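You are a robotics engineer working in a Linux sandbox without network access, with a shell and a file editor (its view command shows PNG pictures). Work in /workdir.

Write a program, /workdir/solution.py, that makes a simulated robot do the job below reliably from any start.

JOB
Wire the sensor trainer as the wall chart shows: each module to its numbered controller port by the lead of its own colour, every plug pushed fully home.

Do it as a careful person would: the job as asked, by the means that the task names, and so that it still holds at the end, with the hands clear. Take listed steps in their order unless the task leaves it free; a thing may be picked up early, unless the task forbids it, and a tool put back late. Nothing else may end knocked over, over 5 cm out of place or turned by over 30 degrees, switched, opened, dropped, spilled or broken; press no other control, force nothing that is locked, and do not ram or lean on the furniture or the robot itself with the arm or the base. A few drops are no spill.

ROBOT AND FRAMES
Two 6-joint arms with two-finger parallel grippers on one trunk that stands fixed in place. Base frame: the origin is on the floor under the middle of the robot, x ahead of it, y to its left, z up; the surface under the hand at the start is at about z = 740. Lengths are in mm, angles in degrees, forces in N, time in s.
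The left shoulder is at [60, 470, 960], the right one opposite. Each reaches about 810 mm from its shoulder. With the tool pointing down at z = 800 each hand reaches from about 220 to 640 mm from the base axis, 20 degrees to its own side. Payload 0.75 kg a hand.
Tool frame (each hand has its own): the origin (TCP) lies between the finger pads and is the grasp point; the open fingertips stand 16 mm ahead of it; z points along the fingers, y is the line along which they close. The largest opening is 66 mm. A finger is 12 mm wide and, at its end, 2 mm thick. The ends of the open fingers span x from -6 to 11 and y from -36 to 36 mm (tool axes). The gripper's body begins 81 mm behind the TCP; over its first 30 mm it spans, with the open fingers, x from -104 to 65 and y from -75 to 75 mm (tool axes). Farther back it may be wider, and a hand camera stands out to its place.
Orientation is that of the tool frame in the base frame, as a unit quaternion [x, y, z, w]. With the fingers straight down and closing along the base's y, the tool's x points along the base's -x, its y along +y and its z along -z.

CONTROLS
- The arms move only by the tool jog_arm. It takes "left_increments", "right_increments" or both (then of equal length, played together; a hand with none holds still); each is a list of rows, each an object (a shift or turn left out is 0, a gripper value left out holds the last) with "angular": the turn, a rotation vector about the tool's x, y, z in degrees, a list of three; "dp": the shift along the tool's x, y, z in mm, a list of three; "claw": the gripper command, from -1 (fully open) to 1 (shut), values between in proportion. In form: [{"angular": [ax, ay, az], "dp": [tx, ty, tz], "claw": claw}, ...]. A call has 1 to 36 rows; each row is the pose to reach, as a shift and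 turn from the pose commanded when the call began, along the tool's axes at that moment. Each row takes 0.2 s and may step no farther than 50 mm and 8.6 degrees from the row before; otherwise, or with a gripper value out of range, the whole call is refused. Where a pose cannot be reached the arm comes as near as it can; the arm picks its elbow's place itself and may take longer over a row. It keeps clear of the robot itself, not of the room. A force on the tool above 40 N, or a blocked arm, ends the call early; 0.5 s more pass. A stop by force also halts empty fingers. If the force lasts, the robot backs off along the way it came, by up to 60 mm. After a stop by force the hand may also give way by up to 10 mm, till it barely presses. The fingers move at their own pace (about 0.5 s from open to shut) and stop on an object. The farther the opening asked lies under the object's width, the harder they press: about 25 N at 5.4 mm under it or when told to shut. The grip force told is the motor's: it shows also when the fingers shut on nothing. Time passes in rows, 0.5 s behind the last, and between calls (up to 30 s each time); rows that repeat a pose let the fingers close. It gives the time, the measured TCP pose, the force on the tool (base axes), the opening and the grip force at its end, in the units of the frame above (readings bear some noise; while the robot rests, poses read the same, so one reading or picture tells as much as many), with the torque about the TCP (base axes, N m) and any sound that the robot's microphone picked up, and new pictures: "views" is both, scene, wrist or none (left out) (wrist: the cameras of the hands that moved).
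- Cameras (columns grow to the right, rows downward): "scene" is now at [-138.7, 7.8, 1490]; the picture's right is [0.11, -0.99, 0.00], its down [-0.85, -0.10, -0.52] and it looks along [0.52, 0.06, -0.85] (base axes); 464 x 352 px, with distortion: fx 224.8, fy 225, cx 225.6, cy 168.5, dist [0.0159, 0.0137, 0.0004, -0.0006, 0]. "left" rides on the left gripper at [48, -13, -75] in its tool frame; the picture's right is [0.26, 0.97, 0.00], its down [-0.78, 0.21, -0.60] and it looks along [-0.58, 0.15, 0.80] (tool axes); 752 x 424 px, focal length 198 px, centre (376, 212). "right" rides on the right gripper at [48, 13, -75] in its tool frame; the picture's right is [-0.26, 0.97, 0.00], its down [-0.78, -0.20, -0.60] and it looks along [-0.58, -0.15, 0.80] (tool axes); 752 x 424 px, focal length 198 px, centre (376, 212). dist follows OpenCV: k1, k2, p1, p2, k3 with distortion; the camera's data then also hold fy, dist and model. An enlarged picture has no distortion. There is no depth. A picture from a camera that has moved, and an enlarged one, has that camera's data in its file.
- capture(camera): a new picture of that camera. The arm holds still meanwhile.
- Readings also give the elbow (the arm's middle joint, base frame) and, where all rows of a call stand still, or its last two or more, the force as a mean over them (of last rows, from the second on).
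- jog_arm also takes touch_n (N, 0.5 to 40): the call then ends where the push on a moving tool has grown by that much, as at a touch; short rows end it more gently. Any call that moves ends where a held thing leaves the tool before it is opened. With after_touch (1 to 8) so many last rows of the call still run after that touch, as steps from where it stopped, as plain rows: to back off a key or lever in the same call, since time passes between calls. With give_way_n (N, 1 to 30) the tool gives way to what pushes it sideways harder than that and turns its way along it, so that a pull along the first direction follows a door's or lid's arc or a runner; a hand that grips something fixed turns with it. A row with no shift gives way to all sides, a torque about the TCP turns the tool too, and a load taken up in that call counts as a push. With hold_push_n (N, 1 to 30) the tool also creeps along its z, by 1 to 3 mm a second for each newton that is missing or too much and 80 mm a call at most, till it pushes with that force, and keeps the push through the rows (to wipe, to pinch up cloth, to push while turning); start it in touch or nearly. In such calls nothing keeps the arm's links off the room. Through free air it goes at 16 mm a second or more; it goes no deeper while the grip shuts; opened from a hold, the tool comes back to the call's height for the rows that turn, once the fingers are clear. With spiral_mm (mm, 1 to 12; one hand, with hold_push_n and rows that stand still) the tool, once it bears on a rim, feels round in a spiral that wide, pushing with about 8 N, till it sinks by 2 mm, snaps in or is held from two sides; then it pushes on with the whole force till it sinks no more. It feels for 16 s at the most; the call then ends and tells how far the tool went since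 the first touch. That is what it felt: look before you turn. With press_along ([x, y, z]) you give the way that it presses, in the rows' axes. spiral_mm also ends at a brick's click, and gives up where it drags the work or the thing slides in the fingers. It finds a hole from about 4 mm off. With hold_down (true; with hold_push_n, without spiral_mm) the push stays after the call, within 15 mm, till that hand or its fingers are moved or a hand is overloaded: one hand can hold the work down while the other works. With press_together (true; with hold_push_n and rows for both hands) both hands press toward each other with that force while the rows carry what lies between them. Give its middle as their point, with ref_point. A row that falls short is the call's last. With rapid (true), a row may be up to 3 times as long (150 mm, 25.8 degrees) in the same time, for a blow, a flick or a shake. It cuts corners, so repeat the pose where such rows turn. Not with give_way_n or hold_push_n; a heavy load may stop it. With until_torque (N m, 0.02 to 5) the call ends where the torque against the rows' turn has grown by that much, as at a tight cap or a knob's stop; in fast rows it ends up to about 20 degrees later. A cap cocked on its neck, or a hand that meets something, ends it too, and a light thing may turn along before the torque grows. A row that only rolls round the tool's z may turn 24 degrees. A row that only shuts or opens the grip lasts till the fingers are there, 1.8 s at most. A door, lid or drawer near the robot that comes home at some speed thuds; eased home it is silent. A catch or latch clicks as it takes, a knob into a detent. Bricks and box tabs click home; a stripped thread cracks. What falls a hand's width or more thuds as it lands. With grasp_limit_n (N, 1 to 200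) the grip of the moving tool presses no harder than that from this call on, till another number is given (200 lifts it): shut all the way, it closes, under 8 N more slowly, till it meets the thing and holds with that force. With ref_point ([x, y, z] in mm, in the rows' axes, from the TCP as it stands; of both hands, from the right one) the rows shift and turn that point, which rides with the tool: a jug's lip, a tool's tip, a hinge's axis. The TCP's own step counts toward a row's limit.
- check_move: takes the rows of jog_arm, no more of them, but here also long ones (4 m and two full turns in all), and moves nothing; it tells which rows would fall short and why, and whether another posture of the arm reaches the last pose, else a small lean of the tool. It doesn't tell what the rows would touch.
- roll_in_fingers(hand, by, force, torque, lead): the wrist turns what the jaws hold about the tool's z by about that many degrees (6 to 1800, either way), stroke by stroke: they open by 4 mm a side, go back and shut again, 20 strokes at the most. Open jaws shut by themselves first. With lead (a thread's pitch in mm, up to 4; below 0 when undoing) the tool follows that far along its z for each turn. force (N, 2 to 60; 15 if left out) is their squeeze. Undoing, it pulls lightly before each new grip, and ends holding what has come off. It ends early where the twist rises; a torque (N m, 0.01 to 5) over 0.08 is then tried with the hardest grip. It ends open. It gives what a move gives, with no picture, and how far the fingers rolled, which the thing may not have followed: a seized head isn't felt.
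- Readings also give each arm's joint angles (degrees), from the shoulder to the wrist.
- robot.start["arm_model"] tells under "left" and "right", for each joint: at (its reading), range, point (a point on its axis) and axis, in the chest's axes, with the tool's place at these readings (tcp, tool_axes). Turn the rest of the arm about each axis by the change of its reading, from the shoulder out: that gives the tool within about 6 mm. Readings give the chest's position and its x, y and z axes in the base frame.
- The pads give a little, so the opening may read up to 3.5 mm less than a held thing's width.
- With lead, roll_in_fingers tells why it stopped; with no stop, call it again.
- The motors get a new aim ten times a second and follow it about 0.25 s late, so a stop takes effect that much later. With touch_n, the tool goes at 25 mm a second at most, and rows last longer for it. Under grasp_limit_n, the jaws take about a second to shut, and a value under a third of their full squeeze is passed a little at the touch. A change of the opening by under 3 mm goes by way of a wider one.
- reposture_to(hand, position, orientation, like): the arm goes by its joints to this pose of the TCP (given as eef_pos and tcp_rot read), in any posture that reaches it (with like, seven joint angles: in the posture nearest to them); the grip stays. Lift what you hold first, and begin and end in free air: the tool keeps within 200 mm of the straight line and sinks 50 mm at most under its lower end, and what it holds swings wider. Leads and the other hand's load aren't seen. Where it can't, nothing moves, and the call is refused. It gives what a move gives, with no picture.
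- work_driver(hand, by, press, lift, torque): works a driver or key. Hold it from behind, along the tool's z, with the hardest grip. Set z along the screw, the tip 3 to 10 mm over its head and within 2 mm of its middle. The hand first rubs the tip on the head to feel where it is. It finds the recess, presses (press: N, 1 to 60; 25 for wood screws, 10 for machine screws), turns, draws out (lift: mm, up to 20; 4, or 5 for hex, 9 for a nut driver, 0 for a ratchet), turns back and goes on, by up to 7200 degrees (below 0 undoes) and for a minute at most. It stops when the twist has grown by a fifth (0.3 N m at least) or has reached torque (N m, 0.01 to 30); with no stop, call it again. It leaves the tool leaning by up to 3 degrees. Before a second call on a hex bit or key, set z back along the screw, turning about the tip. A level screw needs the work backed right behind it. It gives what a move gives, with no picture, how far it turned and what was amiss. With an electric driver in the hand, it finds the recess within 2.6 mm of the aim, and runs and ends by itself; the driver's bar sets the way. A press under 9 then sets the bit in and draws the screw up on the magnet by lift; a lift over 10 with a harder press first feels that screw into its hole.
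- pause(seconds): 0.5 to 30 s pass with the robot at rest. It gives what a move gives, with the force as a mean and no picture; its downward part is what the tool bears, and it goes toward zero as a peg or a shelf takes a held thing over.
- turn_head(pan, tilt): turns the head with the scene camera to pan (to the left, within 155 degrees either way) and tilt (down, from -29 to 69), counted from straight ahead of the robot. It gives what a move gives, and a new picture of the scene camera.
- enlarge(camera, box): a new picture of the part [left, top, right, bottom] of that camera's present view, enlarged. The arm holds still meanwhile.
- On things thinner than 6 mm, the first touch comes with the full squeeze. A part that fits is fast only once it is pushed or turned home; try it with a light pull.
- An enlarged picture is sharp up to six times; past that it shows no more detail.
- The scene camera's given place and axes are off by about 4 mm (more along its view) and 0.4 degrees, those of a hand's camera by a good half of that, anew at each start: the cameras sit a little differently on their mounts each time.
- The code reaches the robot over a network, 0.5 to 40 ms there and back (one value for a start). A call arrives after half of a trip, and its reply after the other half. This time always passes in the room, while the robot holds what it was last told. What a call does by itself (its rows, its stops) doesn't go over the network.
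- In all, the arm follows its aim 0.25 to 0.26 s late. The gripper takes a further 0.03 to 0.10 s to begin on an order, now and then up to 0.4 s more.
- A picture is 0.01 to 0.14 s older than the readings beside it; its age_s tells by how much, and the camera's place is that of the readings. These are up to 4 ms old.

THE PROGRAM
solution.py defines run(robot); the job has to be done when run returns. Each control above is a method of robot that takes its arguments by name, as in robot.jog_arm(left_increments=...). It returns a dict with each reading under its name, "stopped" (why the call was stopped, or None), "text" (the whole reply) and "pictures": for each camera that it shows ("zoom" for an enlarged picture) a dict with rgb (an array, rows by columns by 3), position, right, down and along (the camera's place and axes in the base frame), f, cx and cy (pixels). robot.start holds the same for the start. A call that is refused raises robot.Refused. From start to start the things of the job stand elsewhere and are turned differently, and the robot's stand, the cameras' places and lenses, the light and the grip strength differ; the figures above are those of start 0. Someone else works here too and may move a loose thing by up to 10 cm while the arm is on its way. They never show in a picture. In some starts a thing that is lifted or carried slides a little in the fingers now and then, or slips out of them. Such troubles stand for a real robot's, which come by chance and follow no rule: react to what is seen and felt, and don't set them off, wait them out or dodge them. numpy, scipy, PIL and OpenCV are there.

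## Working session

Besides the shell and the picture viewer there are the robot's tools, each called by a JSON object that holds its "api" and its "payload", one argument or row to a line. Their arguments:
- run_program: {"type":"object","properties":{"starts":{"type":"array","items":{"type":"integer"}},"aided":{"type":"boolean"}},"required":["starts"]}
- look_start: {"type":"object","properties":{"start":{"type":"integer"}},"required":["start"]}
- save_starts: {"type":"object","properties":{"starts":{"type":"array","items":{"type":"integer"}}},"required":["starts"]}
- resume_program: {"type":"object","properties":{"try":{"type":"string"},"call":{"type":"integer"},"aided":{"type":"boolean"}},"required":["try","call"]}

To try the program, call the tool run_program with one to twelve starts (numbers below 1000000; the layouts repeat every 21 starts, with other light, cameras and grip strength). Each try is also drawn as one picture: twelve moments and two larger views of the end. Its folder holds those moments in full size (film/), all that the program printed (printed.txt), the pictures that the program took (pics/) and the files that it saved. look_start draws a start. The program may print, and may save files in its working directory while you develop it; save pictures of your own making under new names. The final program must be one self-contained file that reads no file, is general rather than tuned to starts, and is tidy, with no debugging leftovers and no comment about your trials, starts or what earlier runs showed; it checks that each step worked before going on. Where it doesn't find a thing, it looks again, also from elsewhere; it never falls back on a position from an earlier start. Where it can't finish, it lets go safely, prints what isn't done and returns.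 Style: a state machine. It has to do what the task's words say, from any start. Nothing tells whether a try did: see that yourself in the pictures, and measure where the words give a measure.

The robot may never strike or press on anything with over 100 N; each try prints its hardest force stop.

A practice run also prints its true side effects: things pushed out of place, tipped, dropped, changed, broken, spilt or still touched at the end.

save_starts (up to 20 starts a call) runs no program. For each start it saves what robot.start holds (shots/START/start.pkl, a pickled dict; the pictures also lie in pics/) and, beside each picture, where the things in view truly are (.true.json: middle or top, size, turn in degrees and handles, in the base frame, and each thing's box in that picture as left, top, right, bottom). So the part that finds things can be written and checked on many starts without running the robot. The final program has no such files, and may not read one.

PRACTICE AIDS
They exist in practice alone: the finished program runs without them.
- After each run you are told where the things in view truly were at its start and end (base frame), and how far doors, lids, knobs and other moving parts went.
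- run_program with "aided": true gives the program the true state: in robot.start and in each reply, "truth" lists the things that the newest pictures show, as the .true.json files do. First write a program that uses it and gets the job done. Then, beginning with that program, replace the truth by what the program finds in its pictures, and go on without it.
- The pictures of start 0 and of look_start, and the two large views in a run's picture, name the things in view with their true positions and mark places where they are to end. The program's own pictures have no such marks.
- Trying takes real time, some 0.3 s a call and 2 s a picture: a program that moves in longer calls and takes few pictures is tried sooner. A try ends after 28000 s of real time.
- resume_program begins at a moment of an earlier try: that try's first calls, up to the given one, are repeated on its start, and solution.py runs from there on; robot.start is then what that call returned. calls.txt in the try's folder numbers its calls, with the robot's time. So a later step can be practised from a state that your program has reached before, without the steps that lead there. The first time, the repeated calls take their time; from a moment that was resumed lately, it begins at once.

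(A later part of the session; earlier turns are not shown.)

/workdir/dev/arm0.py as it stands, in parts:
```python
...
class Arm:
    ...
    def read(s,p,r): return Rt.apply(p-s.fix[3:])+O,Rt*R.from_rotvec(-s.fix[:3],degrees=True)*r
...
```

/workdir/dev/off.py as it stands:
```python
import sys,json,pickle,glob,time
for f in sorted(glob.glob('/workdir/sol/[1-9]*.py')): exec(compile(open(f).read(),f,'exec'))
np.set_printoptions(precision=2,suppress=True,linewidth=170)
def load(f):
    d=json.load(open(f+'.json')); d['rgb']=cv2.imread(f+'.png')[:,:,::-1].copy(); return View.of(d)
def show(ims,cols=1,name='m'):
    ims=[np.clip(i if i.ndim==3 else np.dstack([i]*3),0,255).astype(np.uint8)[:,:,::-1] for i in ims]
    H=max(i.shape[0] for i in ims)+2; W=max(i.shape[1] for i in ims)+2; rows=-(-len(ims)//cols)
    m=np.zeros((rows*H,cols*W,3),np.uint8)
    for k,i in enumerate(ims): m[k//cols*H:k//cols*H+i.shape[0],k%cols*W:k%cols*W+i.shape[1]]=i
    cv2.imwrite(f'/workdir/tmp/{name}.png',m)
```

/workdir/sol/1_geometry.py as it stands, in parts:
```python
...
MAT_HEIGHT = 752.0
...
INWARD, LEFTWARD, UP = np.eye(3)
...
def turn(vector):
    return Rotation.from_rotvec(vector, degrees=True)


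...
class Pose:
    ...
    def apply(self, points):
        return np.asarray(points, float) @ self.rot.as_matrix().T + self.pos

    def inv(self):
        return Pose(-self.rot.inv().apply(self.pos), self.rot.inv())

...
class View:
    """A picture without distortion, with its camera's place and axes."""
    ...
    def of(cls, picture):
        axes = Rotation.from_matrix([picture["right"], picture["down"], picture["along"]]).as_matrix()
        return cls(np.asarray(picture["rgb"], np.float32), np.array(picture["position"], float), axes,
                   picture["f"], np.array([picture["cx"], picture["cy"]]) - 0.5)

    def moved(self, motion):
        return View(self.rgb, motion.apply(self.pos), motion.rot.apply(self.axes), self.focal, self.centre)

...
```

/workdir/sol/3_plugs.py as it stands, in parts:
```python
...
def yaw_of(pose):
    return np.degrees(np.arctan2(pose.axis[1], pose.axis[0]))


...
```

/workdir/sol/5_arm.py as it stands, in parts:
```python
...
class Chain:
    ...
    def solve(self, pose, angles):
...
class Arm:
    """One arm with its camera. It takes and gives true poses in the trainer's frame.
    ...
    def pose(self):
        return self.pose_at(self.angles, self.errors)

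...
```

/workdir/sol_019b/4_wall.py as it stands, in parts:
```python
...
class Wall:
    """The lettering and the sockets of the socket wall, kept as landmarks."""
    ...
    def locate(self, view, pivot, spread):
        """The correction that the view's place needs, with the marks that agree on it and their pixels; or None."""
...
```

```bash
cd /workdir; python3 dev/sum.py runs/020_* | cut -c1-230; grep -h -E '^(fields|chart|holes)' runs/020_*/printed.txt
```

```text
== runs/020_start113
 **CALIBRATE@10
blu 33>-18 #1 L22 e0.0 @26 t=23.2 p0.90 p0.83 heel(1.4,-1.4,0.2) h0.71/22.6 r0 h0.73/23.5 hole(-0.0,-0.0) c0.23 m0.62 IN(4.3,0.4,-0.3) <snap  10.7 26.0> P12:14.5
red 151>54 #1 L22 e0.1 @51 t=50.2 p0.84 p0.74 heel(0.9,-0.0,0.0) h0.76/21.9 r0 h0.74/21.2 hole(0.1,0.2) c0.74 m0.27 IN(4.7,-0.2,-0.1) <snap  10.7 26.2> P12:14.9
blu 86>170 #1 L22 e0.0 @76 t=76.7 p0.79 p0.79 heel(1.4,-0.5,-0.0) h0.73/23.7 r0 h0.66/24.4 hole(-0.4,-0.0) c0.66 m0.55 IN(3.6,0.1,-0.3) <snap  10.7 26.4> P12:14.6
gre -33>90 #1 L22 e0.0 @101 t=103.9 p0.83 p0.75 heel(1.9,-1.0,-0.3) h0.75/24.1 r0 h0.68/24.1 hole(-0.2,0.3) c1.55 c1.29 c0.26 m0.93 IN(4.8,0.1,-0.3) <snap  10.7 26.3> P12:14.7
yel 269>18 #1 L18 e0.9 @134 t=141.3 p0.72 p0.75 heel(-0.3,1.8,-0.5) h0.65/19.0 r0 h0.71/17.7 hole(0.1,0.4) c0.36 m0.91 IN(4.8,0.4,-0.3) <snap  10.7 26.1> P12:14.4
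yel 320>245 #1 L22 e0.0 @159 t=169.0 p0.78 p0.71 heel(1.5,0.1,0.0) h0.71/22.0 r0 h0.64/23.3 hole(-0.4,0.4) c0.60 m0.79 IN(3.6,-0.1,0.1) <snap  10.7 26.4> P12:14.1
red 204>320 #1 L22 e0.0 @184 t=197.5 p0.78 p0.77 heel(-0.0,-0.6,0.7) h0.64/23.7 r0 h0.65/23.5 hole(-0.1,0.9) c2.13 c0.57 m0.59 IN(2.3,0.5,-0.2) <snap  10.7 26.5> P12:14.6
ora -151>-54 #1 L22 e0.0 @213 t=228.8 p0.82 p0.72 heel(-0.4,-1.3,0.3) h0.72/22.3 r0 h0.67/22.0 hole(0.2,0.6) c1.01 m0.13 IN(4.0,0.5,0.2) <snap  10.7 26.4> P12:14.7
gre -85>-170 #1 L27 e2.5 @238 t=258.7 p0.86 p0.73 heel(2.0,-0.1,-0.2) h0.74/27.2 r-10 h0.74/27.2 hole(0.3,0.3) c0.61 m1.31 IN(4.0,-0.1,-0.7) <snap  10.7 26.1> P12:14.6
whi -269>-90 #1 R22 e25.0 @263 t=289.6 p0.91 p0.92 heel(-0.1,1.4,-0.5) h0.59/21.2 r0 **LAY_DOWN@272
whi -204>-90 #2 L27 e2.1 @279 t=314.8 p0.90 p0.87 heel(-0.9,-1.0,-0.3) h0.72/27.6 r0 h0.73/27.0 hole(0.0,0.8) c0.83 m0.77 IN(5.1,0.7,-0.3) <snap  10.7 26.3> P12:14.8
whi -322>-245 #1 R22 e0.0 @304 t=345.5 p0.91 p0.86 heel(-0.2,1.2,-0.4) h0.57/25.4 r0 h0.62/25.8 hole(2.3,2.4) c1.03 m0.80 IN(5.5,-0.0,0.0) P12:9.8 <snap  10.7 26.1> P15:13.8
ora -204>-320 #1 L27 e26.2 @330 t=376.8 p0.78 p0.73 heel(1.5,-0.9,-0.6) h0.76/28.1 r-30 **LAY_DOWN@339
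ora -183>-320 #2 R22 e0.6 @346 t=400.2 p0.85 p0.79 heel(1.0,1.4,-0.6) h0.61/22.8 r0 h0.58/21.9 hole(1.8,1.9) c1.24 c0.64 m0.33 IN(5.7,-0.1,0.1) <snap  10.7 26.1> P12:14.3
ora -320>-320 #3 R22 e0.0 @375 t=434.1 p0.82 p0.84 heel(0.0,0.8,-0.3) h0.53/18.9 P12:15.1 **REPORT@390
['  seat 320 True 13.9 0.68;  seat 54 True 13.8 0.70;  seat -320 True 14.2 0.67;  seat -54 True 13.8 0.76;  seat 245 True 14.2 0.60;  seat 18 True 13.5 0.71;  seat -170 True 13.8 0.69;  seat 90 True 14.0 0.75;  seat 170 True 13.7 
== runs/020_start115
 **CALIBRATE@10
blu 33>-18 #1 L22 e0.0 @26 t=24.1 p0.79 p0.81 heel(0.2,-2.6,0.4) p0.75 heel(-0.1,-0.2,0.3) h0.69/22.3 r0 h0.65/20.0 hole(None) h0.62/20.6 hole(None) h0.66/22.0 hole(None) **LAY_DOWN@44
blu 5>-18 #2 L22 e0.0 @51 t=54.8 p0.76 p0.80 heel(-1.1,-1.7,0.2) h0.66/22.2 r0 h0.65/20.7 hole(-0.4,0.8) c0.73 m0.48 IN(6.1,-0.1,0.7) <snap  10.6 31.8> P12:15.8
red 151>54 #1 L22 e0.0 @76 t=83.0 p0.86 p0.79 heel(0.2,-0.5,-0.6) h0.59/22.0 r0 h0.64/20.9 hole(-0.1,0.4) c0.37 m0.51 IN(5.4,-0.3,0.8) <snap  10.8 32.1> P12:15.3
blu 87>170 #1 L22 e0.0 @102 t=111.8 p0.82 p0.77 heel(0.0,-0.8,0.0) h0.65/22.3 r0 h0.64/21.8 hole(-0.0,-0.7) c0.20 m0.24 IN(6.0,-0.6,1.5) <snap  10.6 31.9> P12:14.7
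gre -33>90 #1 L22 e0.0 @127 t=138.9 p0.87 p0.77 heel(-0.1,-1.4,-0.5) h0.62/24.5 r0 h0.62/22.6 hole(-0.0,0.3) c0.36 m0.74 IN(5.0,-0.4,0.8) <snap  10.8 32.4> P12:15.4
yel 269>18 #1 L18 e1.0 @152 t=166.9 p0.84 p0.75 heel(-0.9,0.9,0.0) h0.76/13.9 r-30 **LAY_DOWN@161
yel 31>18 #2 L22 e0.0 @168 t=189.7 p0.88 p0.71 heel(1.6,-1.2,-3.1) h0.75/19.7 r0 h0.73/20.3 hole(-0.3,1.1) c1.29 c1.77 c1.14 m1.43 IN(4.0,0.1,0.7) <snap  10.6 32.1> P12:15.8
yel 318>245 #1 L22 e0.0 @201 t=226.6 p0.80 p0.76 heel(-0.8,-2.0,0.5) h0.56/23.0 r0 h0.59/21.5 hole(0.1,-1.2) c0.95 m0.25 IN(5.5,-0.0,1.5) <snap  10.8 31.9> P12:14.7
red 205>320 #1 L22 e0.0 @226 t=254.7 p0.84 p0.77 heel(-1.0,-3.0,0.6) p0.81 heel(1.2,-0.5,0.1) h0.63/22.8 r0 h0.59/23.9 hole(-0.5,-2.1) c0.25 m1.03 IN(3.8,-0.2,0.6) <snap  10.8 31.3> P12:16.0
ora -151>-54 #1 L27 e4.9 @253 t=284.2 p0.84 p0.80 heel(0.1,-1.1,-0.5) h0.61/27.8 r0 h0.65/27.0 hole(0.1,1.6) c0.30 m0.88 IN(4.5,-0.4,0.8) <snap  10.6 31.8> P12:14.7
gre -85>-170 #1 L27 e4.8 @278 t=314.6 p0.89 p0.74 heel(0.8,-0.0,-0.2) h0.64/27.0 r-20 h0.64/27.7 hole(None) h0.65/28.1 hole(0.1,0.8) c1.03 m0.73 IN(4.8,-0.7,0.7) <snap  10.8 32.0> P12:14.4
whi -269>-90 #1 R22 e2.9 @305 t=347.8 p0.93 p0.89 heel(-0.0,1.1,-0.4) h0.56/23.1 r20 h0.54/22.7 hole(0.4,0.1) c0.49 m0.34 IN(7.1,-0.9,0.6) <snap  10.8 31.6> P12:14.2
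whi -322>-245 #1 R22 e0.0 @330 t=378.2 p0.89 p0.88 heel(-0.8,2.9,-0.2) p0.89 heel(0.2,1.1,-0.2) h0.62/21.3 r0 h0.59/24.3 hole(0.7,0.6) c0.83 m0.50 IN(5.8,-0.5,0.0) <snap  10.8 32.0> P12:13.8
ora -204>-320 #1 R22 e0.0 @357 t=409.2 p0.87 p0.78 heel(-0.7,0.6,-0.6) h0.66/22.7 r0 h0.56/24.4 hole(0.6,0.7) c0.37 m0.19 IN(6.3,-0.6,1.5) <snap  10.8 31.8> P12:15.8
ora -54>-54 #2 L22 e0.0 @382 t=438.2 p0.86 p0.82 heel(-0.4,0.0,-2.7) h0.69/19.0 P12:15.3 **REPORT@397
['  seat 320 True 13.7 0.66;  seat 54 True 13.9 0.70;  seat -320 True 14.1 0.74;  seat -54 True 14.0 0.74;  seat 245 True 13.5 0.67;  seat 18 True 13.7 0.72;  seat -170 True 13.7 0.71;  seat 90 True 14.0 0.73;  seat 170 True 13.9 
== runs/020_start116
 **CALIBRATE@10
blu 33>-18 #1 L22 e0.0 @26 t=22.9 p0.89 p0.83 heel(-1.9,-1.1,0.4) h0.61/19.9 r0 h0.64/19.9 hole(-0.4,1.0) c0.72 m0.42 IN(5.4,-0.5,0.6) <snap  10.5 33.3> P12:14.8
red 151>54 #1 L22 e0.0 @51 t=52.6 p0.88 p0.83 heel(2.7,-2.9,-0.5) p0.81 heel(0.6,-1.1,0.1) h0.61/20.1 r0 h0.63/21.8 hole(-0.1,0.5) c0.57 m0.68 IN(6.5,-0.5,0.3) <snap  10.5 32.6> P12:14.4
blu 86>170 #1 L22 e0.0 @78 t=82.6 p0.86 p0.81 heel(2.3,-1.9,-0.0) h0.70/23.1 r0 h0.70/24.2 hole(-0.1,0.0) c0.78 m0.54 IN(6.2,-0.3,0.2) <snap  10.5 33.0> P12:15.0
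gre -33>90 #1 L22 e0.0 @103 t=111.2 p0.87 p0.78 heel(-0.3,-1.2,0.1) h0.61/22.2 r0 h0.65/21.5 hole(-0.4,0.3) c0.24 m0.83 IN(5.6,0.3,0.6) <snap  10.5 33.1> P12:15.6
yel 269>18 #1 L22 e0.2 @128 t=141.2 p0.92 p0.85 heel(2.0,-0.7,0.1) h0.72/22.3 r0 h0.67/23.4 hole(-0.1,0.6) c0.39 m0.49 IN(6.2,-0.2,0.6) <snap  10.8 33.6> P12:14.2
yel 318>245 #1 L22 e0.0 @153 t=170.3 p0.86 p0.81 heel(-1.5,-2.6,0.2) p0.81 heel(-1.2,-1.4,0.3) h0.55/23.2 r0 h0.59/22.9 hole(0.1,0.2) c0.55 m0.69 IN(6.5,0.3,1.0) <snap  10.5 33.0> P12:14.5
red 205>320 #1 L22 e0.0 @180 t=200.5 p0.89 p0.86 heel(0.3,-2.4,0.2) p0.85 heel(0.1,-0.3,0.0) h0.65/22.5 r0 h0.56/22.5 hole(-0.3,0.0) c0.26 m1.33 IN(4.0,0.1,1.1) <snap  10.5 32.6> P12:14.6
ora -151>-54 #1 R22 e1.2 @207 t=230.0 p0.82 p0.84 heel(-0.4,0.5,-0.1) h0.55/22.9 r10 h0.59/21.0 hole(-0.2,-0.1) c0.21 m0.54 IN(7.1,0.2,0.6) <snap  10.8 33.6> P12:13.9
gre -85>-170 #1 R22 e3.3 @232 t=260.3 p0.81 p0.75 heel(-0.6,3.3,0.9) p0.77 heel(0.6,0.1,0.1) h0.56/25.1 r0 h0.52/22.5 hole(-0.1,-0.1) c0.44 m0.20 IN(7.1,-0.1,-0.4) <snap  10.5 33.0> P12:14.4
whi -269>-90 #1 R22 e0.2 @259 t=292.5 p0.89 p0.77 heel(0.8,-0.0,-0.6) h0.65/22.1 r0 h0.63/19.7 hole(-0.1,-0.3) c0.26 m1.16 IN(7.1,0.0,0.6) <snap  10.5 33.1> P12:14.2
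whi -321>-245 #1 R22 e0.0 @284 t=323.2 p0.80 p0.82 heel(0.4,1.6,-1.3) h0.62/22.9 r0 h0.58/22.1 hole(-0.2,-0.1) c0.82 m0.70 IN(6.3,0.1,0.1) <snap  10.5 32.8> P12:14.3
ora -203>-320 #1 R22 e0.0 @309 t=351.2 p0.81 p0.80 heel(-0.3,-0.0,-0.3) h0.61/22.7 r0 h0.51/22.8 hole(-0.0,0.1) c0.44 m1.10 IN(4.8,0.1,-0.4) <snap  10.5 33.8> P12:15.5
yel 245>245 #2 L22 e0.0 @334 t=381.0 p0.86 p0.84 heel(0.2,0.4,-3.8) h0.64/21.2 P12:16.0 **REPORT@349
['  seat 320 True 13.7 0.70;  seat 54 True 13.7 0.68;  seat -320 True 13.9 0.65;  seat -54 True 13.5 0.69;  seat 245 True 14.2 0.66;  seat 18 True 13.9 0.69;  seat -170 True 13.8 0.63;  seat 90 True 13.4 0.65;  seat 170 True 13.9 
== runs/020_start117
 **CALIBRATE@10
blu 33>-18 #1 L22 e0.7 @26 t=23.5 p0.89 p0.82 heel(-0.2,-2.4,0.0) p0.85 heel(0.9,-1.0,-0.5) h0.66/25.3 r-10 h0.64/22.7 hole(-0.1,0.0) c0.28 m0.93 IN(7.7,0.1,0.8) <snap  10.7 27.5> P12:14.8
red 151>54 #1 L22 e0.0 @53 t=54.2 p0.88 p0.81 heel(-0.5,-1.4,0.2) h0.63/22.5 r0 h0.68/25.9 hole(0.1,-0.0) c0.10 m1.51 IN(6.2,0.3,0.7) <snap  10.7 26.5> P12:12.8 P15:13.2
blu 87>170 #1 L22 e0.0 @79 t=83.9 p0.87 p0.85 heel(0.8,-2.3,0.2) p0.85 heel(0.1,-0.8,-0.4) h0.67/23.2 r0 h0.65/25.2 hole(-0.0,0.3) c0.60 m0.68 IN(4.4,0.5,0.6) <snap  10.7 27.0> P12:14.3
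gre -33>90 #1 L27 e1.7 @106 t=113.2 p0.88 p0.79 heel(0.8,-1.9,-0.2) h0.60/29.0 r0 h0.66/28.8 hole(0.1,0.2) c0.59 m0.19 IN(5.8,0.3,0.5) <snap  10.7 26.8> P12:14.4
yel 269>18 #1 L22 e0.1 @131 t=142.6 p0.89 p0.81 heel(1.8,-1.6,0.2) h0.60/26.3 r-30 **LAY_DOWN@140
yel 32>18 #2 L22 e0.0 @147 t=165.8 p0.90 p0.80 heel(1.7,-0.4,-1.6) h0.67/19.5 r0 h0.68/18.6 hole(-0.1,-0.1) c0.78 m0.71 IN(7.8,0.5,1.4) <snap  10.7 26.9> P12:14.9
yel 318>245 #1 L22 e0.0 @172 t=195.3 p0.85 p0.82 heel(-2.4,-2.0,-0.1) h0.70/24.7 r0 h0.66/24.8 hole(-0.1,-0.0) c1.14 c0.53 m0.58 IN(4.3,0.5,0.8) <snap  10.4 27.5> P12:14.3
red 204>320 #1 L22 e0.0 @201 t=228.0 p0.84 p0.80 heel(-2.1,-1.9,0.6) h0.64/21.1 r0 h0.63/21.4 hole(-0.3,0.0) c0.65 m0.96 IN(4.2,0.4,1.2) P12:14.5 P15:19.3 h0.69/29.5
red 320>320 #2 L22 e0.0 @229 t=257.1 p0.87 p0.85 heel(-0.7,0.5,-3.2) h0.69/21.1 <snap  10.4 27.0> P12:15.5
ora -151>-54 #1 R22 e0.0 @244 t=273.4 p0.91 p0.83 heel(-0.0,1.5,0.1) h0.64/21.8 r0 h0.66/23.2 hole(-0.0,0.1) c1.01 m0.64 IN(6.4,-0.0,0.3) <snap  10.7 27.1> P12:13.8
gre -86>-170 #1 R22 e0.0 @269 t=302.6 p0.85 p0.81 heel(-1.8,-0.6,0.5) h0.65/19.1 r0 h0.57/20.8 hole(-0.1,0.4) c1.16 c0.84 m1.13 IN(6.4,-0.2,-0.3) <snap  10.7 26.9> P12:14.5
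whi -269>-90 #1 R22 e0.0 @298 t=336.6 p0.89 p0.87 heel(1.1,0.8,-0.6) h0.62/21.5 r0 h0.72/22.4 hole(0.0,0.3) c0.53 m0.54 IN(6.4,-0.1,0.9) <snap  10.7 26.8> P12:13.6
whi -322>-245 #1 R22 e0.0 @323 t=364.8 p0.92 p0.86 heel(1.1,1.5,-0.7) h0.65/21.8 r0 h0.62/21.9 hole(0.1,0.4) c0.40 m0.51 IN(5.5,-0.1,-0.1) <snap  10.7 27.2> P12:15.4
ora -204>-320 #1 R22 e0.0 @348 t=391.7 p0.89 p0.85 heel(0.7,-1.2,-0.1) h0.71/21.5 r0 h0.58/22.0 hole(0.2,0.2) c0.23 m0.55 IN(3.8,-0.0,0.2) <snap  10.7 27.3> P12:15.3 **REPORT@373
['  seat 320 True 13.8 0.68;  seat 54 True 13.9 0.72;  seat -320 True 14.1 0.69;  seat -54 True 13.8 0.67;  seat 245 True 13.9 0.57;  seat 18 True 14.1 0.73;  seat -170 True 13.7 0.64;  seat 90 True 13.8 0.71;  seat 170 True 13.4 
holes 12 [ 0.39 -0.    0.72  2.43 -1.46 -2.08] 0.0679958605662705
fields [0.74, 0.72, 0.7, 0.7, 0.69, 0.68, 0.55, 0.47]
chart ['green', 'yellow', 'red', 'blue', 'white', 'orange'] [1 3 2 4 6 5] [0.98 0.98 0.98 0.99 0.97 0.98] [0.38 0.51 0.55 0.09 0.76 0.63]
holes 12 [-0.12 -0.01  0.2  -0.72 -1.14  0.03] 0.11223110328484155
fields [0.76, 0.74, 0.73, 0.71, 0.71, 0.69, 0.48, 0.46]
chart ['green', 'yellow', 'red', 'blue', 'white', 'orange'] [1 3 2 4 6 5] [0.98 0.95 0.99 0.99 0.98 0.94] [0.34 0.63 0.58 0.05 0.74 0.64]
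holes 12 [-0.21 -0.01 -0.2  -0.84 -0.75  0.8 ] 0.17584665063685634
fields [0.74, 0.73, 0.72, 0.71, 0.71, 0.69, 0.48, 0.47]
chart ['green', 'yellow', 'red', 'blue', 'white', 'orange'] [1 3 2 4 6 5] [0.99 0.98 0.99 0.99 0.98 0.96] [0.38 0.55 0.59 0.15 0.77 0.76]
holes 12 [-0.31 -0.    0.37  3.64 -0.89 -1.3 ] 0.08522110094051527
fields [0.78, 0.77, 0.75, 0.75, 0.74, 0.74, 0.62, 0.59]
chart ['green', 'yellow', 'red', 'blue', 'white', 'orange'] [1 3 2 4 6 5] [0.96 0.95 0.98 0.98 0.98 0.92] [0.37 0.63 0.53 0.15 0.69 0.69]
```

View /workdir/runs/020_start115/film.png

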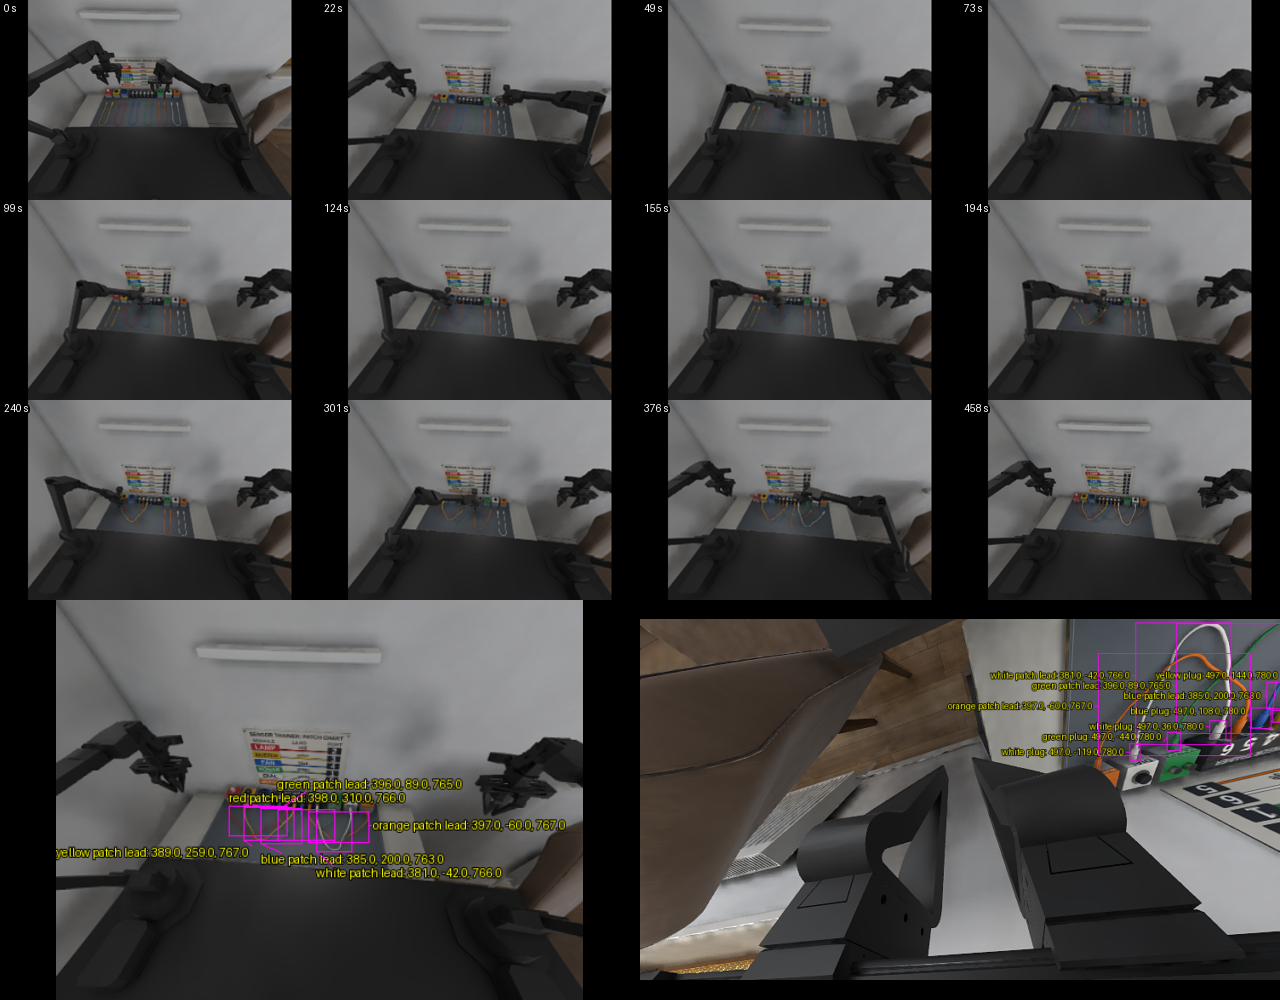

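```bash
cd /workdir; grep -n -A32 '^26 APPROACH' runs/020_start115/printed.txt | cut -c1-220; ls runs/020_start115/d03* runs/020_start115/d04*; python3 - <<'E'
import cv2,numpy as np,glob
fs=sorted(glob.glob('/workdir/runs/020_start115/d03*.jpg')+glob.glob('/workdir/runs/020_start115/d04*.jpg')+glob.glob('/workdir/runs/020_start115/d06[0-3].jpg'))
print(fs)
ims=[cv2.imread(f) for f in fs]
ims=[cv2.resize(i,(int(i.shape[1]*380/i.shape[0]),380)) for i in ims]
W=max(i.shape[1] for i in ims)
m=np.zeros((380*((len(ims)+3)//4),W*4,3),np.uint8)
for k,i in enumerate(ims): m[k//4*380:k//4*380+380,k%4*W:k%4*W+i.shape[1]]=i
cv2.imwrite('/workdir/tmp/m.png',m)
E
```

```text
33:26 APPROACH 24.1 blue port 4
34-   27 move left [-88.38  34.18  64.09] err [-0.32  1.06  0.46] [-0.06  0.03  0.38] F [ 1.5 -1.2  2.7] gap 18.3
35-   plug 0.79 [-67.14  28.69   9.99] [ 1.   -0.01  0.03] moved [ 2.58 -4.43  3.99]
36-29 GRASP 28.3 blue port 4
37-   30 settle left [-71.78  25.27  25.62] err [ 0.13 -3.45  5.15] [-0.2  -0.13 -0.03] F [-7.   6.8  9.9] gap 17.8 [-0.28  0.39  0.53 -0.58 -0.66  0.45]
38-   plug 0.81 [-67.47  27.81  11.04] [ 1.   -0.01  0.02] moved [-0.33 -0.87  1.06]
39-   heel off [ 0.22 -2.62  0.4 ]
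40-   32 settle left [-71.99  27.76  25.53] err [-0.01 -1.89  3.96] [-0.17 -0.23 -0.13] F [-6.3  6.5  8.7] gap 17.8 [-0.18  0.42  0.12 -0.12 -0.26  0.15]
41-   plug 0.75 [-67.5   28.    10.86] [ 1.   -0.01  0.02] moved [-0.03  0.18 -0.18]
42-   heel off [-0.09 -0.18  0.34]
43-35 CARRY 34.7 blue port 4
44-   36 move left [-71.05  26.44  53.38] err [ 0.68 -0.84 -0.35] [-0.05 -0.08  0.01] F [-0.4  0.7 -4.1] gap 10.8
45-   held 0.69 [ 1.2   0.81 14.06] tilt 22.3 yaw 0.2 tip [-23.78   0.9   24.31]
46-   seating 0.0 0
47-   38 settle left [-45.58 -18.57  41.75] err [-0.34  0.15  0.29] [-0.17 -0.15  0.09] F [-5.9  6.8  1. ] gap 10.8 [-0.03  0.17 -0.31  0.19  0.28 -0.36]
48-39 AIM 38.1 blue port 4
49-   held 0.65 [ 0.49  1.14 15.56] tilt 20.0 yaw -0.5 tip [-24.88   0.89  24.8 ]
50-   hole None tip [-13.7    0.32  -0.45]
51-   41 settle left [-51.6  -19.25  42.53] err [ 0.25 -0.15 -0.27] [-0.14 -0.32 -0.02] F [-6.2  6.8  1.4] gap 10.8 [-0.04  0.06 -0.27  0.39  0.46 -0.4 ]
52-   held 0.62 [ 0.6   1.09 15.37] tilt 20.6 yaw -0.3 tip [-24.67   0.93  24.89]
53-   hole None tip [-20.45  -0.16  -0.72]
54-   43 settle left [-42.07 -19.64  42.29] err [-0.22 -0.6  -0.31] [-0.11 -0.09  0.03] F [-6.2  6.8  1.4] gap 10.8 [-0.06 -0.02 -0.05  0.09  0.17 -0.21]
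55-   held 0.66 [ 1.26  0.79 14.  ] tilt 22.0 yaw 0.2 tip [-23.77   0.87  24.13]
56-   hole None tip [-11.93  -0.73  -0.69]
57-44 LAY_DOWN 42.0 blue port 4
58-   spot [-75.   0.   6.] 2.0
59-   45 settle left [-77.28  -1.39  26.1 ] err [ 1.81 -0.68  5.65] [-0.11 -0.44  0.01] F [-2.4  1.3 11.2] gap 10.6 [ 0.01  0.54  0.19  0.17 -0.4   0.05]
60-45 RELEASE 49.0 blue port 4
61-   48 move left [-130.19   -0.75  128.05] err [-0.1  -0.52 -0.62] [-0.12  0.23 -0.25] F [ 4.5 -6.1 -2.4] gap 17.6
62-48 SURVEY 53.0 blue port 4
63-   locate 20 20 20 [ 0.04 -0.01  0.    0.    0.    0.41]
64-   locate 22 22 22 [ 0.01 -0.   -0.06  0.    0.01  0.09]
65-  plugs [('yellow', -70, 321, 0, 1.26), ('yellow', -70, 269, 0, 1.26), ('red', -70, 203, 0, 1.25), ('red', -70, 151, 0, 1.24), ('blue', -70, 85, 12, 1.23), ('blue', -75, 5, 6, 1.21), ('orange', -70, -151, 0, 1.23), ('
runs/020_start115/d031.jpg
runs/020_start115/d033.jpg
runs/020_start115/d037.jpg
runs/020_start115/d040.jpg
runs/020_start115/d042.jpg
runs/020_start115/d044.jpg
['/workdir/runs/020_start115/d031.jpg', '/workdir/runs/020_start115/d033.jpg', '/workdir/runs/020_start115/d037.jpg', '/workdir/runs/020_start115/d040.jpg', '/workdir/runs/020_start115/d042.jpg', '/workdir/runs/020_start115/d044.jpg', '/workdir/runs/020_start115/d060.jpg', '/workdir/runs/020_start115/d063.jpg']
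```

View /workdir/tmp/m.png

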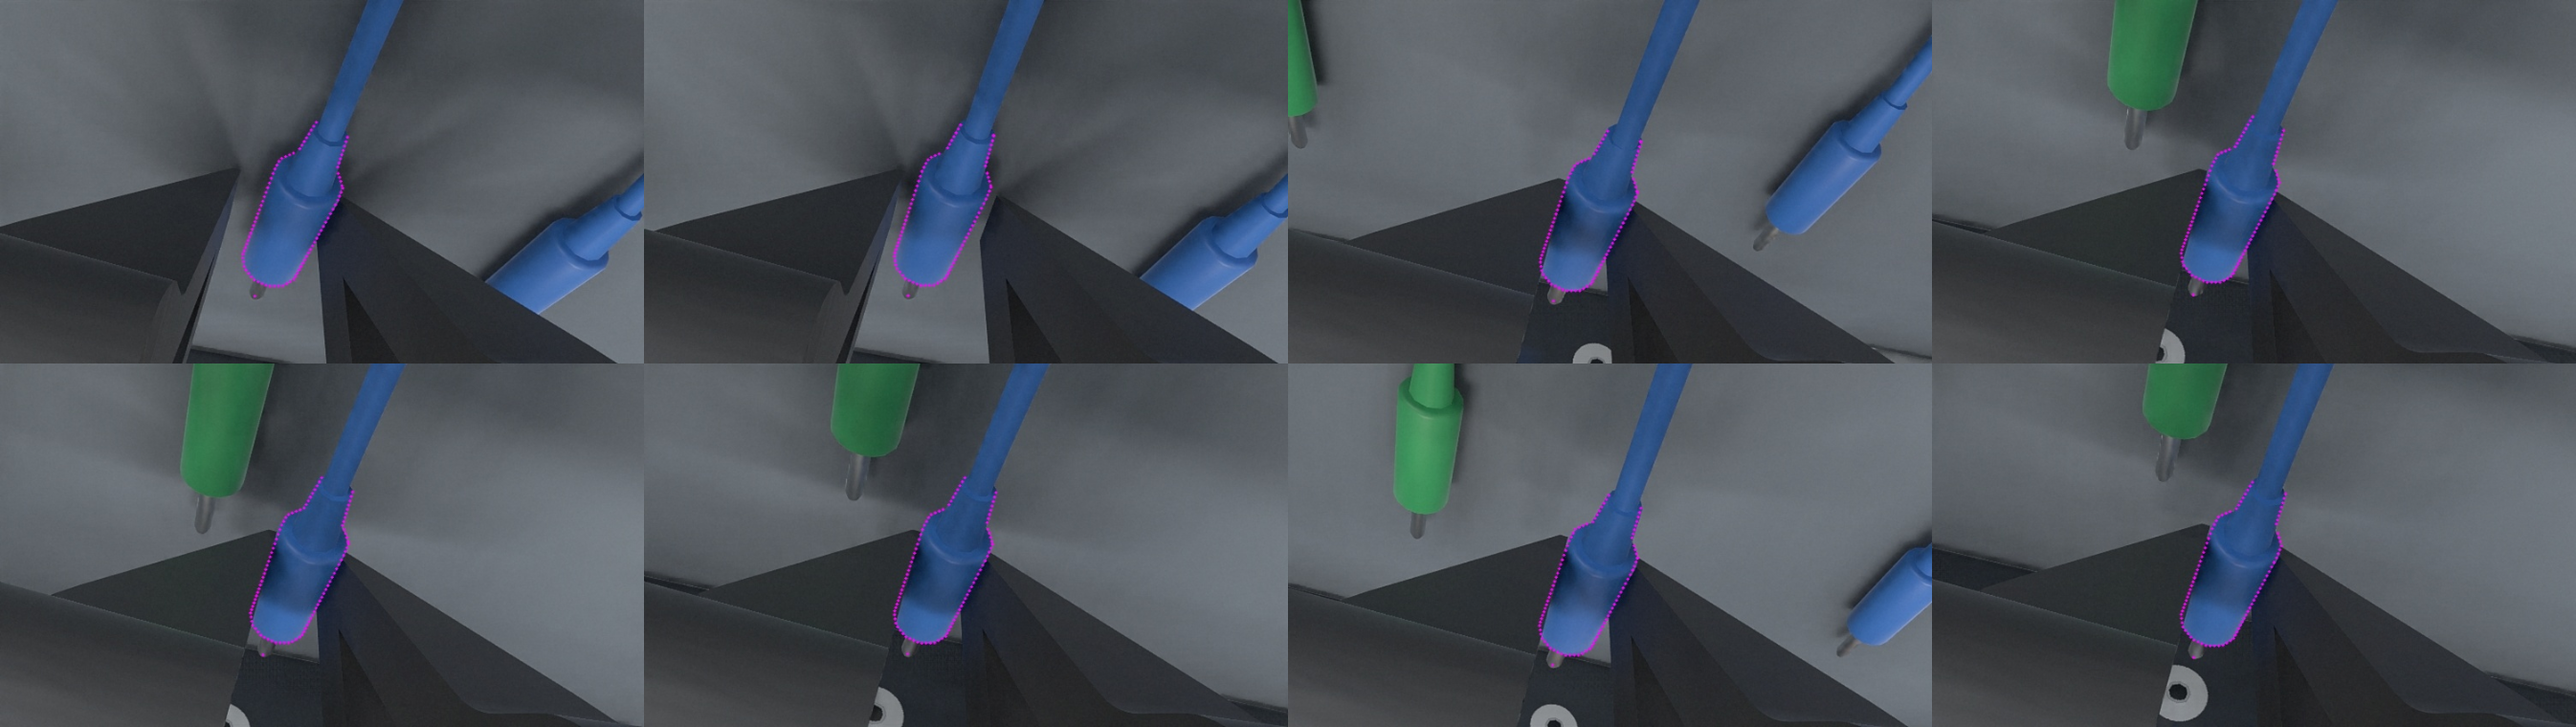

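```bash
cd /workdir; sed -n 1,33p runs/020_start115/printed.txt | cut -c1-250; sed -n 66,92p runs/020_start115/printed.txt | cut -c1-250; ls runs/020_start115/pics | head -60 | tr '\n' ' '
python3 - <<'E'
import glob,re
for d in sorted(glob.glob('/workdir/runs/0[12][079]_start*')):
    L=open(d+'/printed.txt').read().split('\n')
    st='';res={}
    out=[]
    for l in L:
        m=re.match(r'(\d+) ([A-Z_]+) ([\d.]+)',l)
        if m:
            if st in('APPROACH','CARRY') and not (st=='CARRY' and m[2]=='LAY_DOWN'): out.append((st[0] if not got else '.'))
            st=m[2];got=False
        if l.startswith('   learn'): got=True
    print(d[-12:],''.join(out))
E
```

```text
0 STUDY 0
mount [ 0.23 -2.95  0.12]
mount [ 1.95 -0.41 -3.47]
holes 12 [-0.12 -0.01  0.2  -0.72 -1.14  0.03] 0.11223110328484155
fields [0.76, 0.74, 0.73, 0.71, 0.71, 0.69, 0.48, 0.46]
chart ['green', 'yellow', 'red', 'blue', 'white', 'orange'] [1 3 2 4 6 5] [0.98 0.95 0.99 0.99 0.98 0.94] [0.34 0.63 0.58 0.05 0.74 0.64]
10 CALIBRATE 5.3
   11 move left [-67.43  59.05 115.1 ] err [-2.43 -0.95  0.1 ] [-0.14  0.32 -0.29] F [-4.5  4.4  0.2] gap 66.0
   locate 13 15 15 [-4.94  0.65  4.24 -7.58  3.88  2.88]
   learn left cost 7 15 0 slop [ 0.01 -0.   -0.    0.01  0.01 -0.  ] jump [-7.58  3.83  2.95] [-0.67 -0.9   0.62  3.54 -2.01  2.37 -6.12  7.76 -0.41  0.13 -0.02 -0.04  0.32  0.51 -0.14]
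   13 move left [ -67.48 -159.2   112.88] err [-2.48  0.8  -2.12] [ 0.17  0.24 -0.09] F [-5.9 11.2  0.4] gap 66.0
   locate 15 28 28 [-1.79 -1.24  0.02  5.07 -4.25  8.94]
   learn left cost 15 28 0.2 slop [ 0.03 -0.01 -0.01 -0.01  0.01 -0.01] jump [ 4.98 -4.25  8.87] [-0.78 -1.66  0.48  3.21 -3.21  2.7  -5.88  7.15 -1.79  0.2   0.04 -0.05  0.37  0.54 -0.02]
   15 move left [-64.83 301.5  114.59] err [ 0.17  1.5  -0.41] [ 0.12 -0.1   0.09] F [ 5.8 -1.4 -1.9] gap 66.0
   locate 4 10 10 [ 0.46  1.87 -0.63 -3.44 -0.78 -6.21]
   learn left cost 19 10 0 slop [-0.05  0.12 -0.02  0.06  0.2   0.1 ] jump [-4.55 -0.96 -7.26] [ -0.54  -3.2    1.4    2.25  -2.65   2.92  -5.01   5.64 -12.87   0.47   1.03  -0.07   0.95   0.11   1.02]
   18 move right [ -68.53 -200.56  115.4 ] err [-3.53 -0.56  0.4 ] [0.11 0.1  0.22] F [-4.3 -6.9 -0.7] gap 66.0
   locate 17 17 17 [ 1.31  1.45 -3.36 -1.72 -1.68  0.94]
   learn right cost 3 17 0 slop [ 0.  0.  0. -0.  0. -0.] jump [-1.69 -1.68  0.97] [-0.44 -0.16 -0.11  1.73  0.76  2.11  0.03  0.53  0.82  0.01  0.02  0.04 -0.02  0.03 -0.05]
   20 move right [-67.2  -97.63 114.83] err [-2.2   2.37 -0.17] [ 0.23  0.28 -0.  ] F [ -7.1 -12.    0.2] gap 66.0
   locate 22 21 21 [-0.13 -0.39  0.05  0.83  0.18 -0.34]
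   learn right cost 8 21 0 slop [ 0.04 -0.04 -0.05 -0.03 -0.04 -0.02] jump [ 0.99  0.23 -0.22] [-0.84 -0.15  0.2   1.66  0.23  1.81 -2.71  2.84  2.09  0.1  -0.05  0.03  0.21  0.09 -0.15]
   22 move right [ -62.53 -299.85  116.21] err [2.47 0.15 1.21] [ 0.24 -0.13 -0.42] F [ 5.3  6.3 -1.9] gap 66.0
   locate 14 14 14 [ 0.01 -0.14 -0.12  2.17  3.19  0.41]
   learn right cost 10 14 0.07 slop [ 0.09 -0.01  0.02 -0.12  0.27  0.1 ] jump [2.03 2.77 0.24] [-0.75 -0.14 -0.26  1.76  0.38  1.79 -2.2   3.93  0.47  0.22 -0.09  0.03 -0.15 -0.48  0.31]
24 SURVEY 24.1
   locate 20 20 20 [ 0.05 -0.02  0.01 -0.06  0.04  0.43]
   locate 22 22 22 [ 0.   -0.   -0.06 -0.03  0.03  0.11]
  plugs [('yellow', -70, 321, 0, 1.27), ('yellow', -70, 269, 0, 1.26), ('red', -70, 203, 0, 1.25), ('blue', -70, 85, 0, 1.24), ('red', -70, 151, 0, 1.24), ('blue', -70, 33, 0, 1.23), ('orange', -70, -203, 0, 1.23), ('orange', -70, -151, 0, 1.23), ('g

26 CHOOSE 24.1
  task Socket(colour='blue', name='port 4', y=-18, wired=False, tries=1) [-69.73  33.12   6.  ] left 22 effort 0.0
26 APPROACH 24.1 blue port 4
  seat -18 False 10.0 0.00;
51 CHOOSE 54.8
  task Socket(colour='blue', name='port 4', y=-18, wired=False, tries=2) [-75.18   5.35   6.  ] left 22 effort 0.0
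51 APPROACH 54.8 blue port 4
   52 move left [-94.77   2.32  64.49] err [-1.35 -1.11  0.86] [0.05 0.37 0.12] F [ 1.1 -1.4  2. ] gap 17.6
   locate 4 8 8 [ 1.69  0.77  0.6  -2.73  2.58 -4.4 ]
   learn left cost 7 8 0.2 slop [-0.05  0.01 -0.    0.   -0.04  0.01] jump [-2.49  3.01 -4.65] [ -0.73  -2.75   1.16   2.34  -1.11   2.53  -6.56   3.11 -14.36   0.48   0.97  -0.07   1.22  -0.07   0.94]
   plug 0.76 [-75.62   4.67   5.86] [1.   0.07 0.03] moved [-0.44 -0.69 -0.14]
54 GRASP 59.4 blue port 4
   55 settle left [-80.9    0.98  21.3 ] err [-0.6  -3.36  4.93] [-0.   -0.28 -0.33] F [-7.3  6.3  9.6] gap 17.2 [-0.38  0.39  0.37 -0.08 -0.59  0.26]
   plug 0.80 [-75.51   3.03   6.67] [1.   0.07 0.01] moved [ 0.12 -1.63  0.82]
   heel off [-1.09 -1.7   0.2 ]
58 CARRY 64.4 blue port 4
   59 move left [-79.89   0.53  48.74] err [ 0.92 -0.54 -0.75] [0.08 0.03 0.38] F [ 0.7  1.2 -4.5] gap 10.6
   held 0.66 [-0.7   0.91 14.86] tilt 22.2 yaw -0.2 tip [-25.71   0.82  25.04]
   seating 0.0 0
   61 settle left [-47.13 -19.46  41.92] err [ 0.12 -0.52  0.43] [-0.1   0.16  0.15] F [-6.2  6.7  1. ] gap 10.6 [ 0.02 -0.05  0.25 -0.32 -0.21  0.14]
   locate 11 11 11 [-0.05 -0.21  0.01  0.    0.83 -1.87]
   learn left cost 11 11 0 slop [-0.    0.04 -0.04  0.17  0.12  0.4 ] jump [ 0.02  0.65 -1.53] [ -0.74  -2.48   1.1    1.85  -1.36   2.92  -6.9    3.04 -14.28   0.59   0.93  -0.07   2.     0.58   0.58]
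62 AIM 67.6 blue port 4
   held 0.65 [-0.77  1.04 15.25] tilt 20.7 yaw -0.6 tip [-26.02   0.76  24.79]
   hole [ 0.   -0.36  0.77] tip [-13.92   0.12  -1.34]
63 ENTER 67.6 blue port 4
   64 settle left [-41.43 -21.31  47.12] err [-1.23 -0.62 -0.46] [ 0.29  0.18 -0.04] F [-6.2  5.6  1. ] gap 10.6 [-0.17 -0.14  0.22 -0.03 -0.43  0.03]
   creep -7 [ 1.11  1.37 -0.11] across 1.32
   creep -4.5 [ 0.09 -0.18  0.71] across 0.66
   creep -2 [ 0.28 -0.44  0.52] across 0.73
000_left.json 000_left.png 000_right.json 000_right.png 000_scene.json 000_scene.png 002_left.json 002_left.png 004_right.json 004_right.png 005_scene.json 005_scene.png 006_zoom.json 006_zoom.png 007_zoom.json 007_zoom.png 008_zoom.json 008_zoom.png 009_zoom.json 009_zoom.png 010_zoom.json 010_zoom.png 012_left.json 012_left.png 015_left.json 015_left.png 017_left.json 017_left.png 021_right.json 021_right.png 023_right.json 023_right.png 026_right.json 026_right.png 028_zoom.json 028_zoom.png 029_zoom.json 029_zoom.png 032_left.json 032_left.png 033_zoom.json 033_zoom.png 035_zoom.json 035_zoom.png 037_zoom.json 037_zoom.png 042_zoom.json 042_zoom.png 044_left.json 044_left.png 045_zoom.json 045_zoom.png 048_zoom.json 048_zoom.png 050_zoom.json 050_zoom.png 058_zoom.json 058_zoom.png 059_zoom.json 059_zoom.png s/010_start0 
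017_start106 ........A..CA.....A.ACAC
017_start107 ..........A..CA....CA.AC.C
017_start108 ........A..CA.....A.AC..
017_start109 .........A...CA...A.A.AC..
017_start110 .....C..A..C.....CA.AC..
017_start111 ........A..C.......A..C..
017_start112 ........A..CAC.....A.AC..
017_start114 ...........CAC....A.AC..
017_start115 ........A....C........A.AC..
017_start118 ........A..C.C....A.AC.C
017_start121 ...........A..C.........AC.A.
017_start124 ........A..C......A.AC..
019_start109 ............A..CAC..A...A.AC.CA.A.A.
019_start115 
019_start121 ..............A..C..A.........A.ACAC.A...A...
019_start127 ..........A..CA............CA..C..ACA.
020_start113 .....C..A..C......A..AC.AC.
020_start115 AC........A...C.C....A.ACAC.
020_start116 ........A..CA....CA.AC...
020_start117 ........A...C.......A.AC..
```

```bash
cd /workdir; ls shots | head -3; ls runs/020_start115 | grep -v -E '^(d|v)[0-9]' ; sed -n 28,40p runs/020_start115/calls.txt | cut -c1-200
cat > dev/g14.py <<'E'
exec(open('/workdir/dev/off.py').read())
import re,io,contextlib,types
st=pickle.load(open('/workdir/shots/0/start.pkl','rb'))
class R: start=st; n=0
for d in sys.argv[1:]:
    vs,tp,tq=pickle.load(open(d+'/wall.pkl','rb'))
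    wall=Wall([View(*v) for v in vs]); TR=Pose(tp,Rotation.from_quat(tq))
    L=open(d+'/printed.txt').read().split('\n')
    num=lambda f:int(f.split('/')[-1].split('_')[0])
    pics=sorted((f[:-5] for f in glob.glob(d+'/pics/*.json') if ('left' in f or 'right' in f) and 'true' not in f and num(f)>8),key=num)
    arms={s:Arm(R,s) for s in('left','right')}
    vec=lambda t:np.array([float(x) for x in t.split()])
    ms=[l for l in L if l.startswith('mount')]
    for a,l in zip(arms.values(),ms):
        a.mount=vec(l[7:-1]); a.camera=View.of(st['pictures'][a.side]).moved(a.reading.inv())
        v0=load(d+'/pics/000_'+a.side); a.camera.focal=v0.focal
    # events: one per look
    ev=[];state='';pos=tp
    for i,l in enumerate(L):
        m=re.match(r'(\d+) ([A-Z_]+) ([\d.]+)',l)
        if m: state=m[2]
        if l.startswith('  plugs'): pos=vec(l.rsplit('[',1)[1][:-1])
        m=re.match(r'\s+\d+ (move|settle) (left|right)',l)
        if m and ((state in('CALIBRATE','APPROACH') and m[1]=='move') or (state=='CARRY' and m[1]=='settle')):
            lr=[x for x in L[i+1:i+3] if x.startswith('   learn')]
            ev.append((state,m[2],pos,vec(lr[0].rsplit('[',1)[1][:-1]) if lr else None,l))
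    print(d,len(ev),len(pics))
    if len(ev)!=len(pics): continue
    for (state,side,pos,err,l),f in zip(ev,pics):
        a=arms[side]
        if err is not None: a.errors=err; continue
        a.frame=Pose(np.r_[pos[:2],MAT_HEIGHT],turn(yaw_of(TR)*UP))
        view=load(f); rot=Rotation.from_matrix(view.axes.T@a.camera.axes)
        a.reading=Pose(view.pos-rot.apply(a.camera.pos),rot); a.angles=a.chain.solve(a.reading,a.chain.rest+0)
        view=view.moved(Pose(a.mount,Rotation.identity())*a.reading.inv())
        out=[]
        for db in (.6,1.2,2.0):
            with contextlib.redirect_stdout(io.StringIO()): r=wall.locate(view.moved(a.pose),a.pose.pos,db*np.array([1,1,1,2.8,2.8,2.8]))
            out.append('None' if r is None else '%d %s'%(len(r[1]),np.round(r[0],1)))
        print('  ',f[-9:],state[0],np.round(a.pose.pos),' | '.join(out))
E
python3 dev/g14.py runs/020_* runs/017_start10[6-9]
```

```text
0
1
10
calls.txt
film
film.png
pics
printed.txt
solution.py
wall.pkl
28 28.3 s capture
29 28.4 s enlarge
30 30.5 s jog_arm
31 30.5 s enlarge
32 32.3 s jog_arm
33 32.4 s enlarge
34 33.4 s jog_arm
35 34.7 s jog_arm
36 35.6 s jog_arm
37 35.7 s enlarge
38 38.1 s jog_arm
39 38.2 s capture
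40 38.2 s enlarge
runs/020_start113 33 33
   /101_left C [-46. 170.  43.] None | None | None
   /158_left A [-91. 270.  62.] None | None | None
   /197_left C [-45. 245.  42.] None | None | None
   300_right A [ -87. -269.   64.] None | None | None
   345_right A [ -87. -309.   66.] None | None | None
   354_right C [ -44. -243.   41.] None | None | None
   389_right A [-116. -182.   64.] None | None | None
   398_right C [ -46. -319.   41.] None | None | None
runs/020_start115 34 34
   /032_left A [-87.  35.  65.] None | 6 [ 1.5  0.6  0.6 -2.4  2.8 -3.7] | 6 [ 1.5  0.6  0.6 -2.6  2.7 -3.7]
   /044_left C [-44. -18.  42.] None | 5 [ 1.4  0.4  0.1 -1.8  4.3 -7.8] | 9 [ 1.5  0.6  0.5 -3.   3.9 -7.4]
   /178_left A [-86. 269.  64.] None | None | None
   /243_left C [-43. 245.  42.] None | None | None
   /272_left C [-44. 319.  44.] None | None | None
   344_right A [ -88. -268.   64.] None | None | None
   371_right A [ -83. -313.   62.] None | None | None
   382_right C [ -46. -245.   41.] None | None | None
   399_right A [ -85. -194.   61.] None | None | None
   409_right C [ -46. -320.   42.] None | None | None
runs/020_start116 31 31
   /151_left A [-86. 270.  65.] None | None | None
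   /191_left C [-44. 243.  43.] None | None | None
   /209_left A [-81. 197.  65.] None | None | None
   278_right C [ -46. -170.   40.] None | None | None
   295_right A [ -88. -269.   64.] None | None | None
   322_right A [ -84. -309.   63.] None | None | None
   331_right C [ -46. -245.   41.] None | None | None
runs/020_start117 32 32
   /155_left A [-85. 268.  65.] None | None | None
   /211_left C [-45. 243.  39.] None | None | None
   337_right A [ -89. -271.   64.] None | None | None
   364_right A [ -86. -311.   66.] None | None | None
   373_right C [ -45. -245.   41.] None | None | None
runs/017_start106 30 30
   /160_left A [-87. 267.  62.] None | None | None
   /200_left C [-45. 244.  45.] None | None | None
   /218_left A [-86. 194.  62.] None | None | None
   306_right A [ -89. -272.   63.] None | None | None
   337_right A [ -83. -312.   62.] None | None | None
   345_right C [ -42. -243.   42.] None | None | None
   363_right A [ -83. -195.   63.] None | None | None
   371_right C [ -47. -320.   41.] None | None | None
runs/017_start107 32 32
   /215_left A [-92. 266.  63.] None | None | None
   /276_left C [-45. 242.  40.] None | None | None
   /298_left A [-84. 193.  63.] None | None | None
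   373_right C [ -48. -168.   42.] None | None | None
   398_right A [ -92. -270.   61.] 4 [-0.  -0.2  0.1  1.1 -0.4  1.4] | 4 [-0.  -0.   0.2  1.5 -0.7  1.5] | 4 [ 0.   0.1  0.2  1.6 -0.8  1.7]
   427_right A [ -87. -310.   64.] None | None | None
   436_right C [ -50. -244.   43.] None | None | None
   462_right C [ -50. -319.   40.] None | None | None
runs/017_start108 30 30
   /146_left A [-84. 270.  63.] None | None | None
   /185_left C [-42. 244.  42.] None | None | None
   /202_left A [-80. 195.  63.] None | None | None
   298_right A [ -90. -272.   62.] None | None | None
   328_right A [ -85. -311.   62.] None | None | None
   337_right C [ -45. -245.   40.] None | None | None
runs/017_start109 32 32
   /169_left A [-86. 270.  64.] None | None | None
   /233_left C [-45. 242.  44.] None | None | None
   /250_left A [-81. 195.  65.] None | None | None
   310_right A [-88. -78.  63.] None | None | None
   336_right A [ -88. -271.   61.] None | None | None
   363_right A [ -84. -316.   62.] None | None | None
   371_right C [ -46. -246.   40.] None | None | None
```

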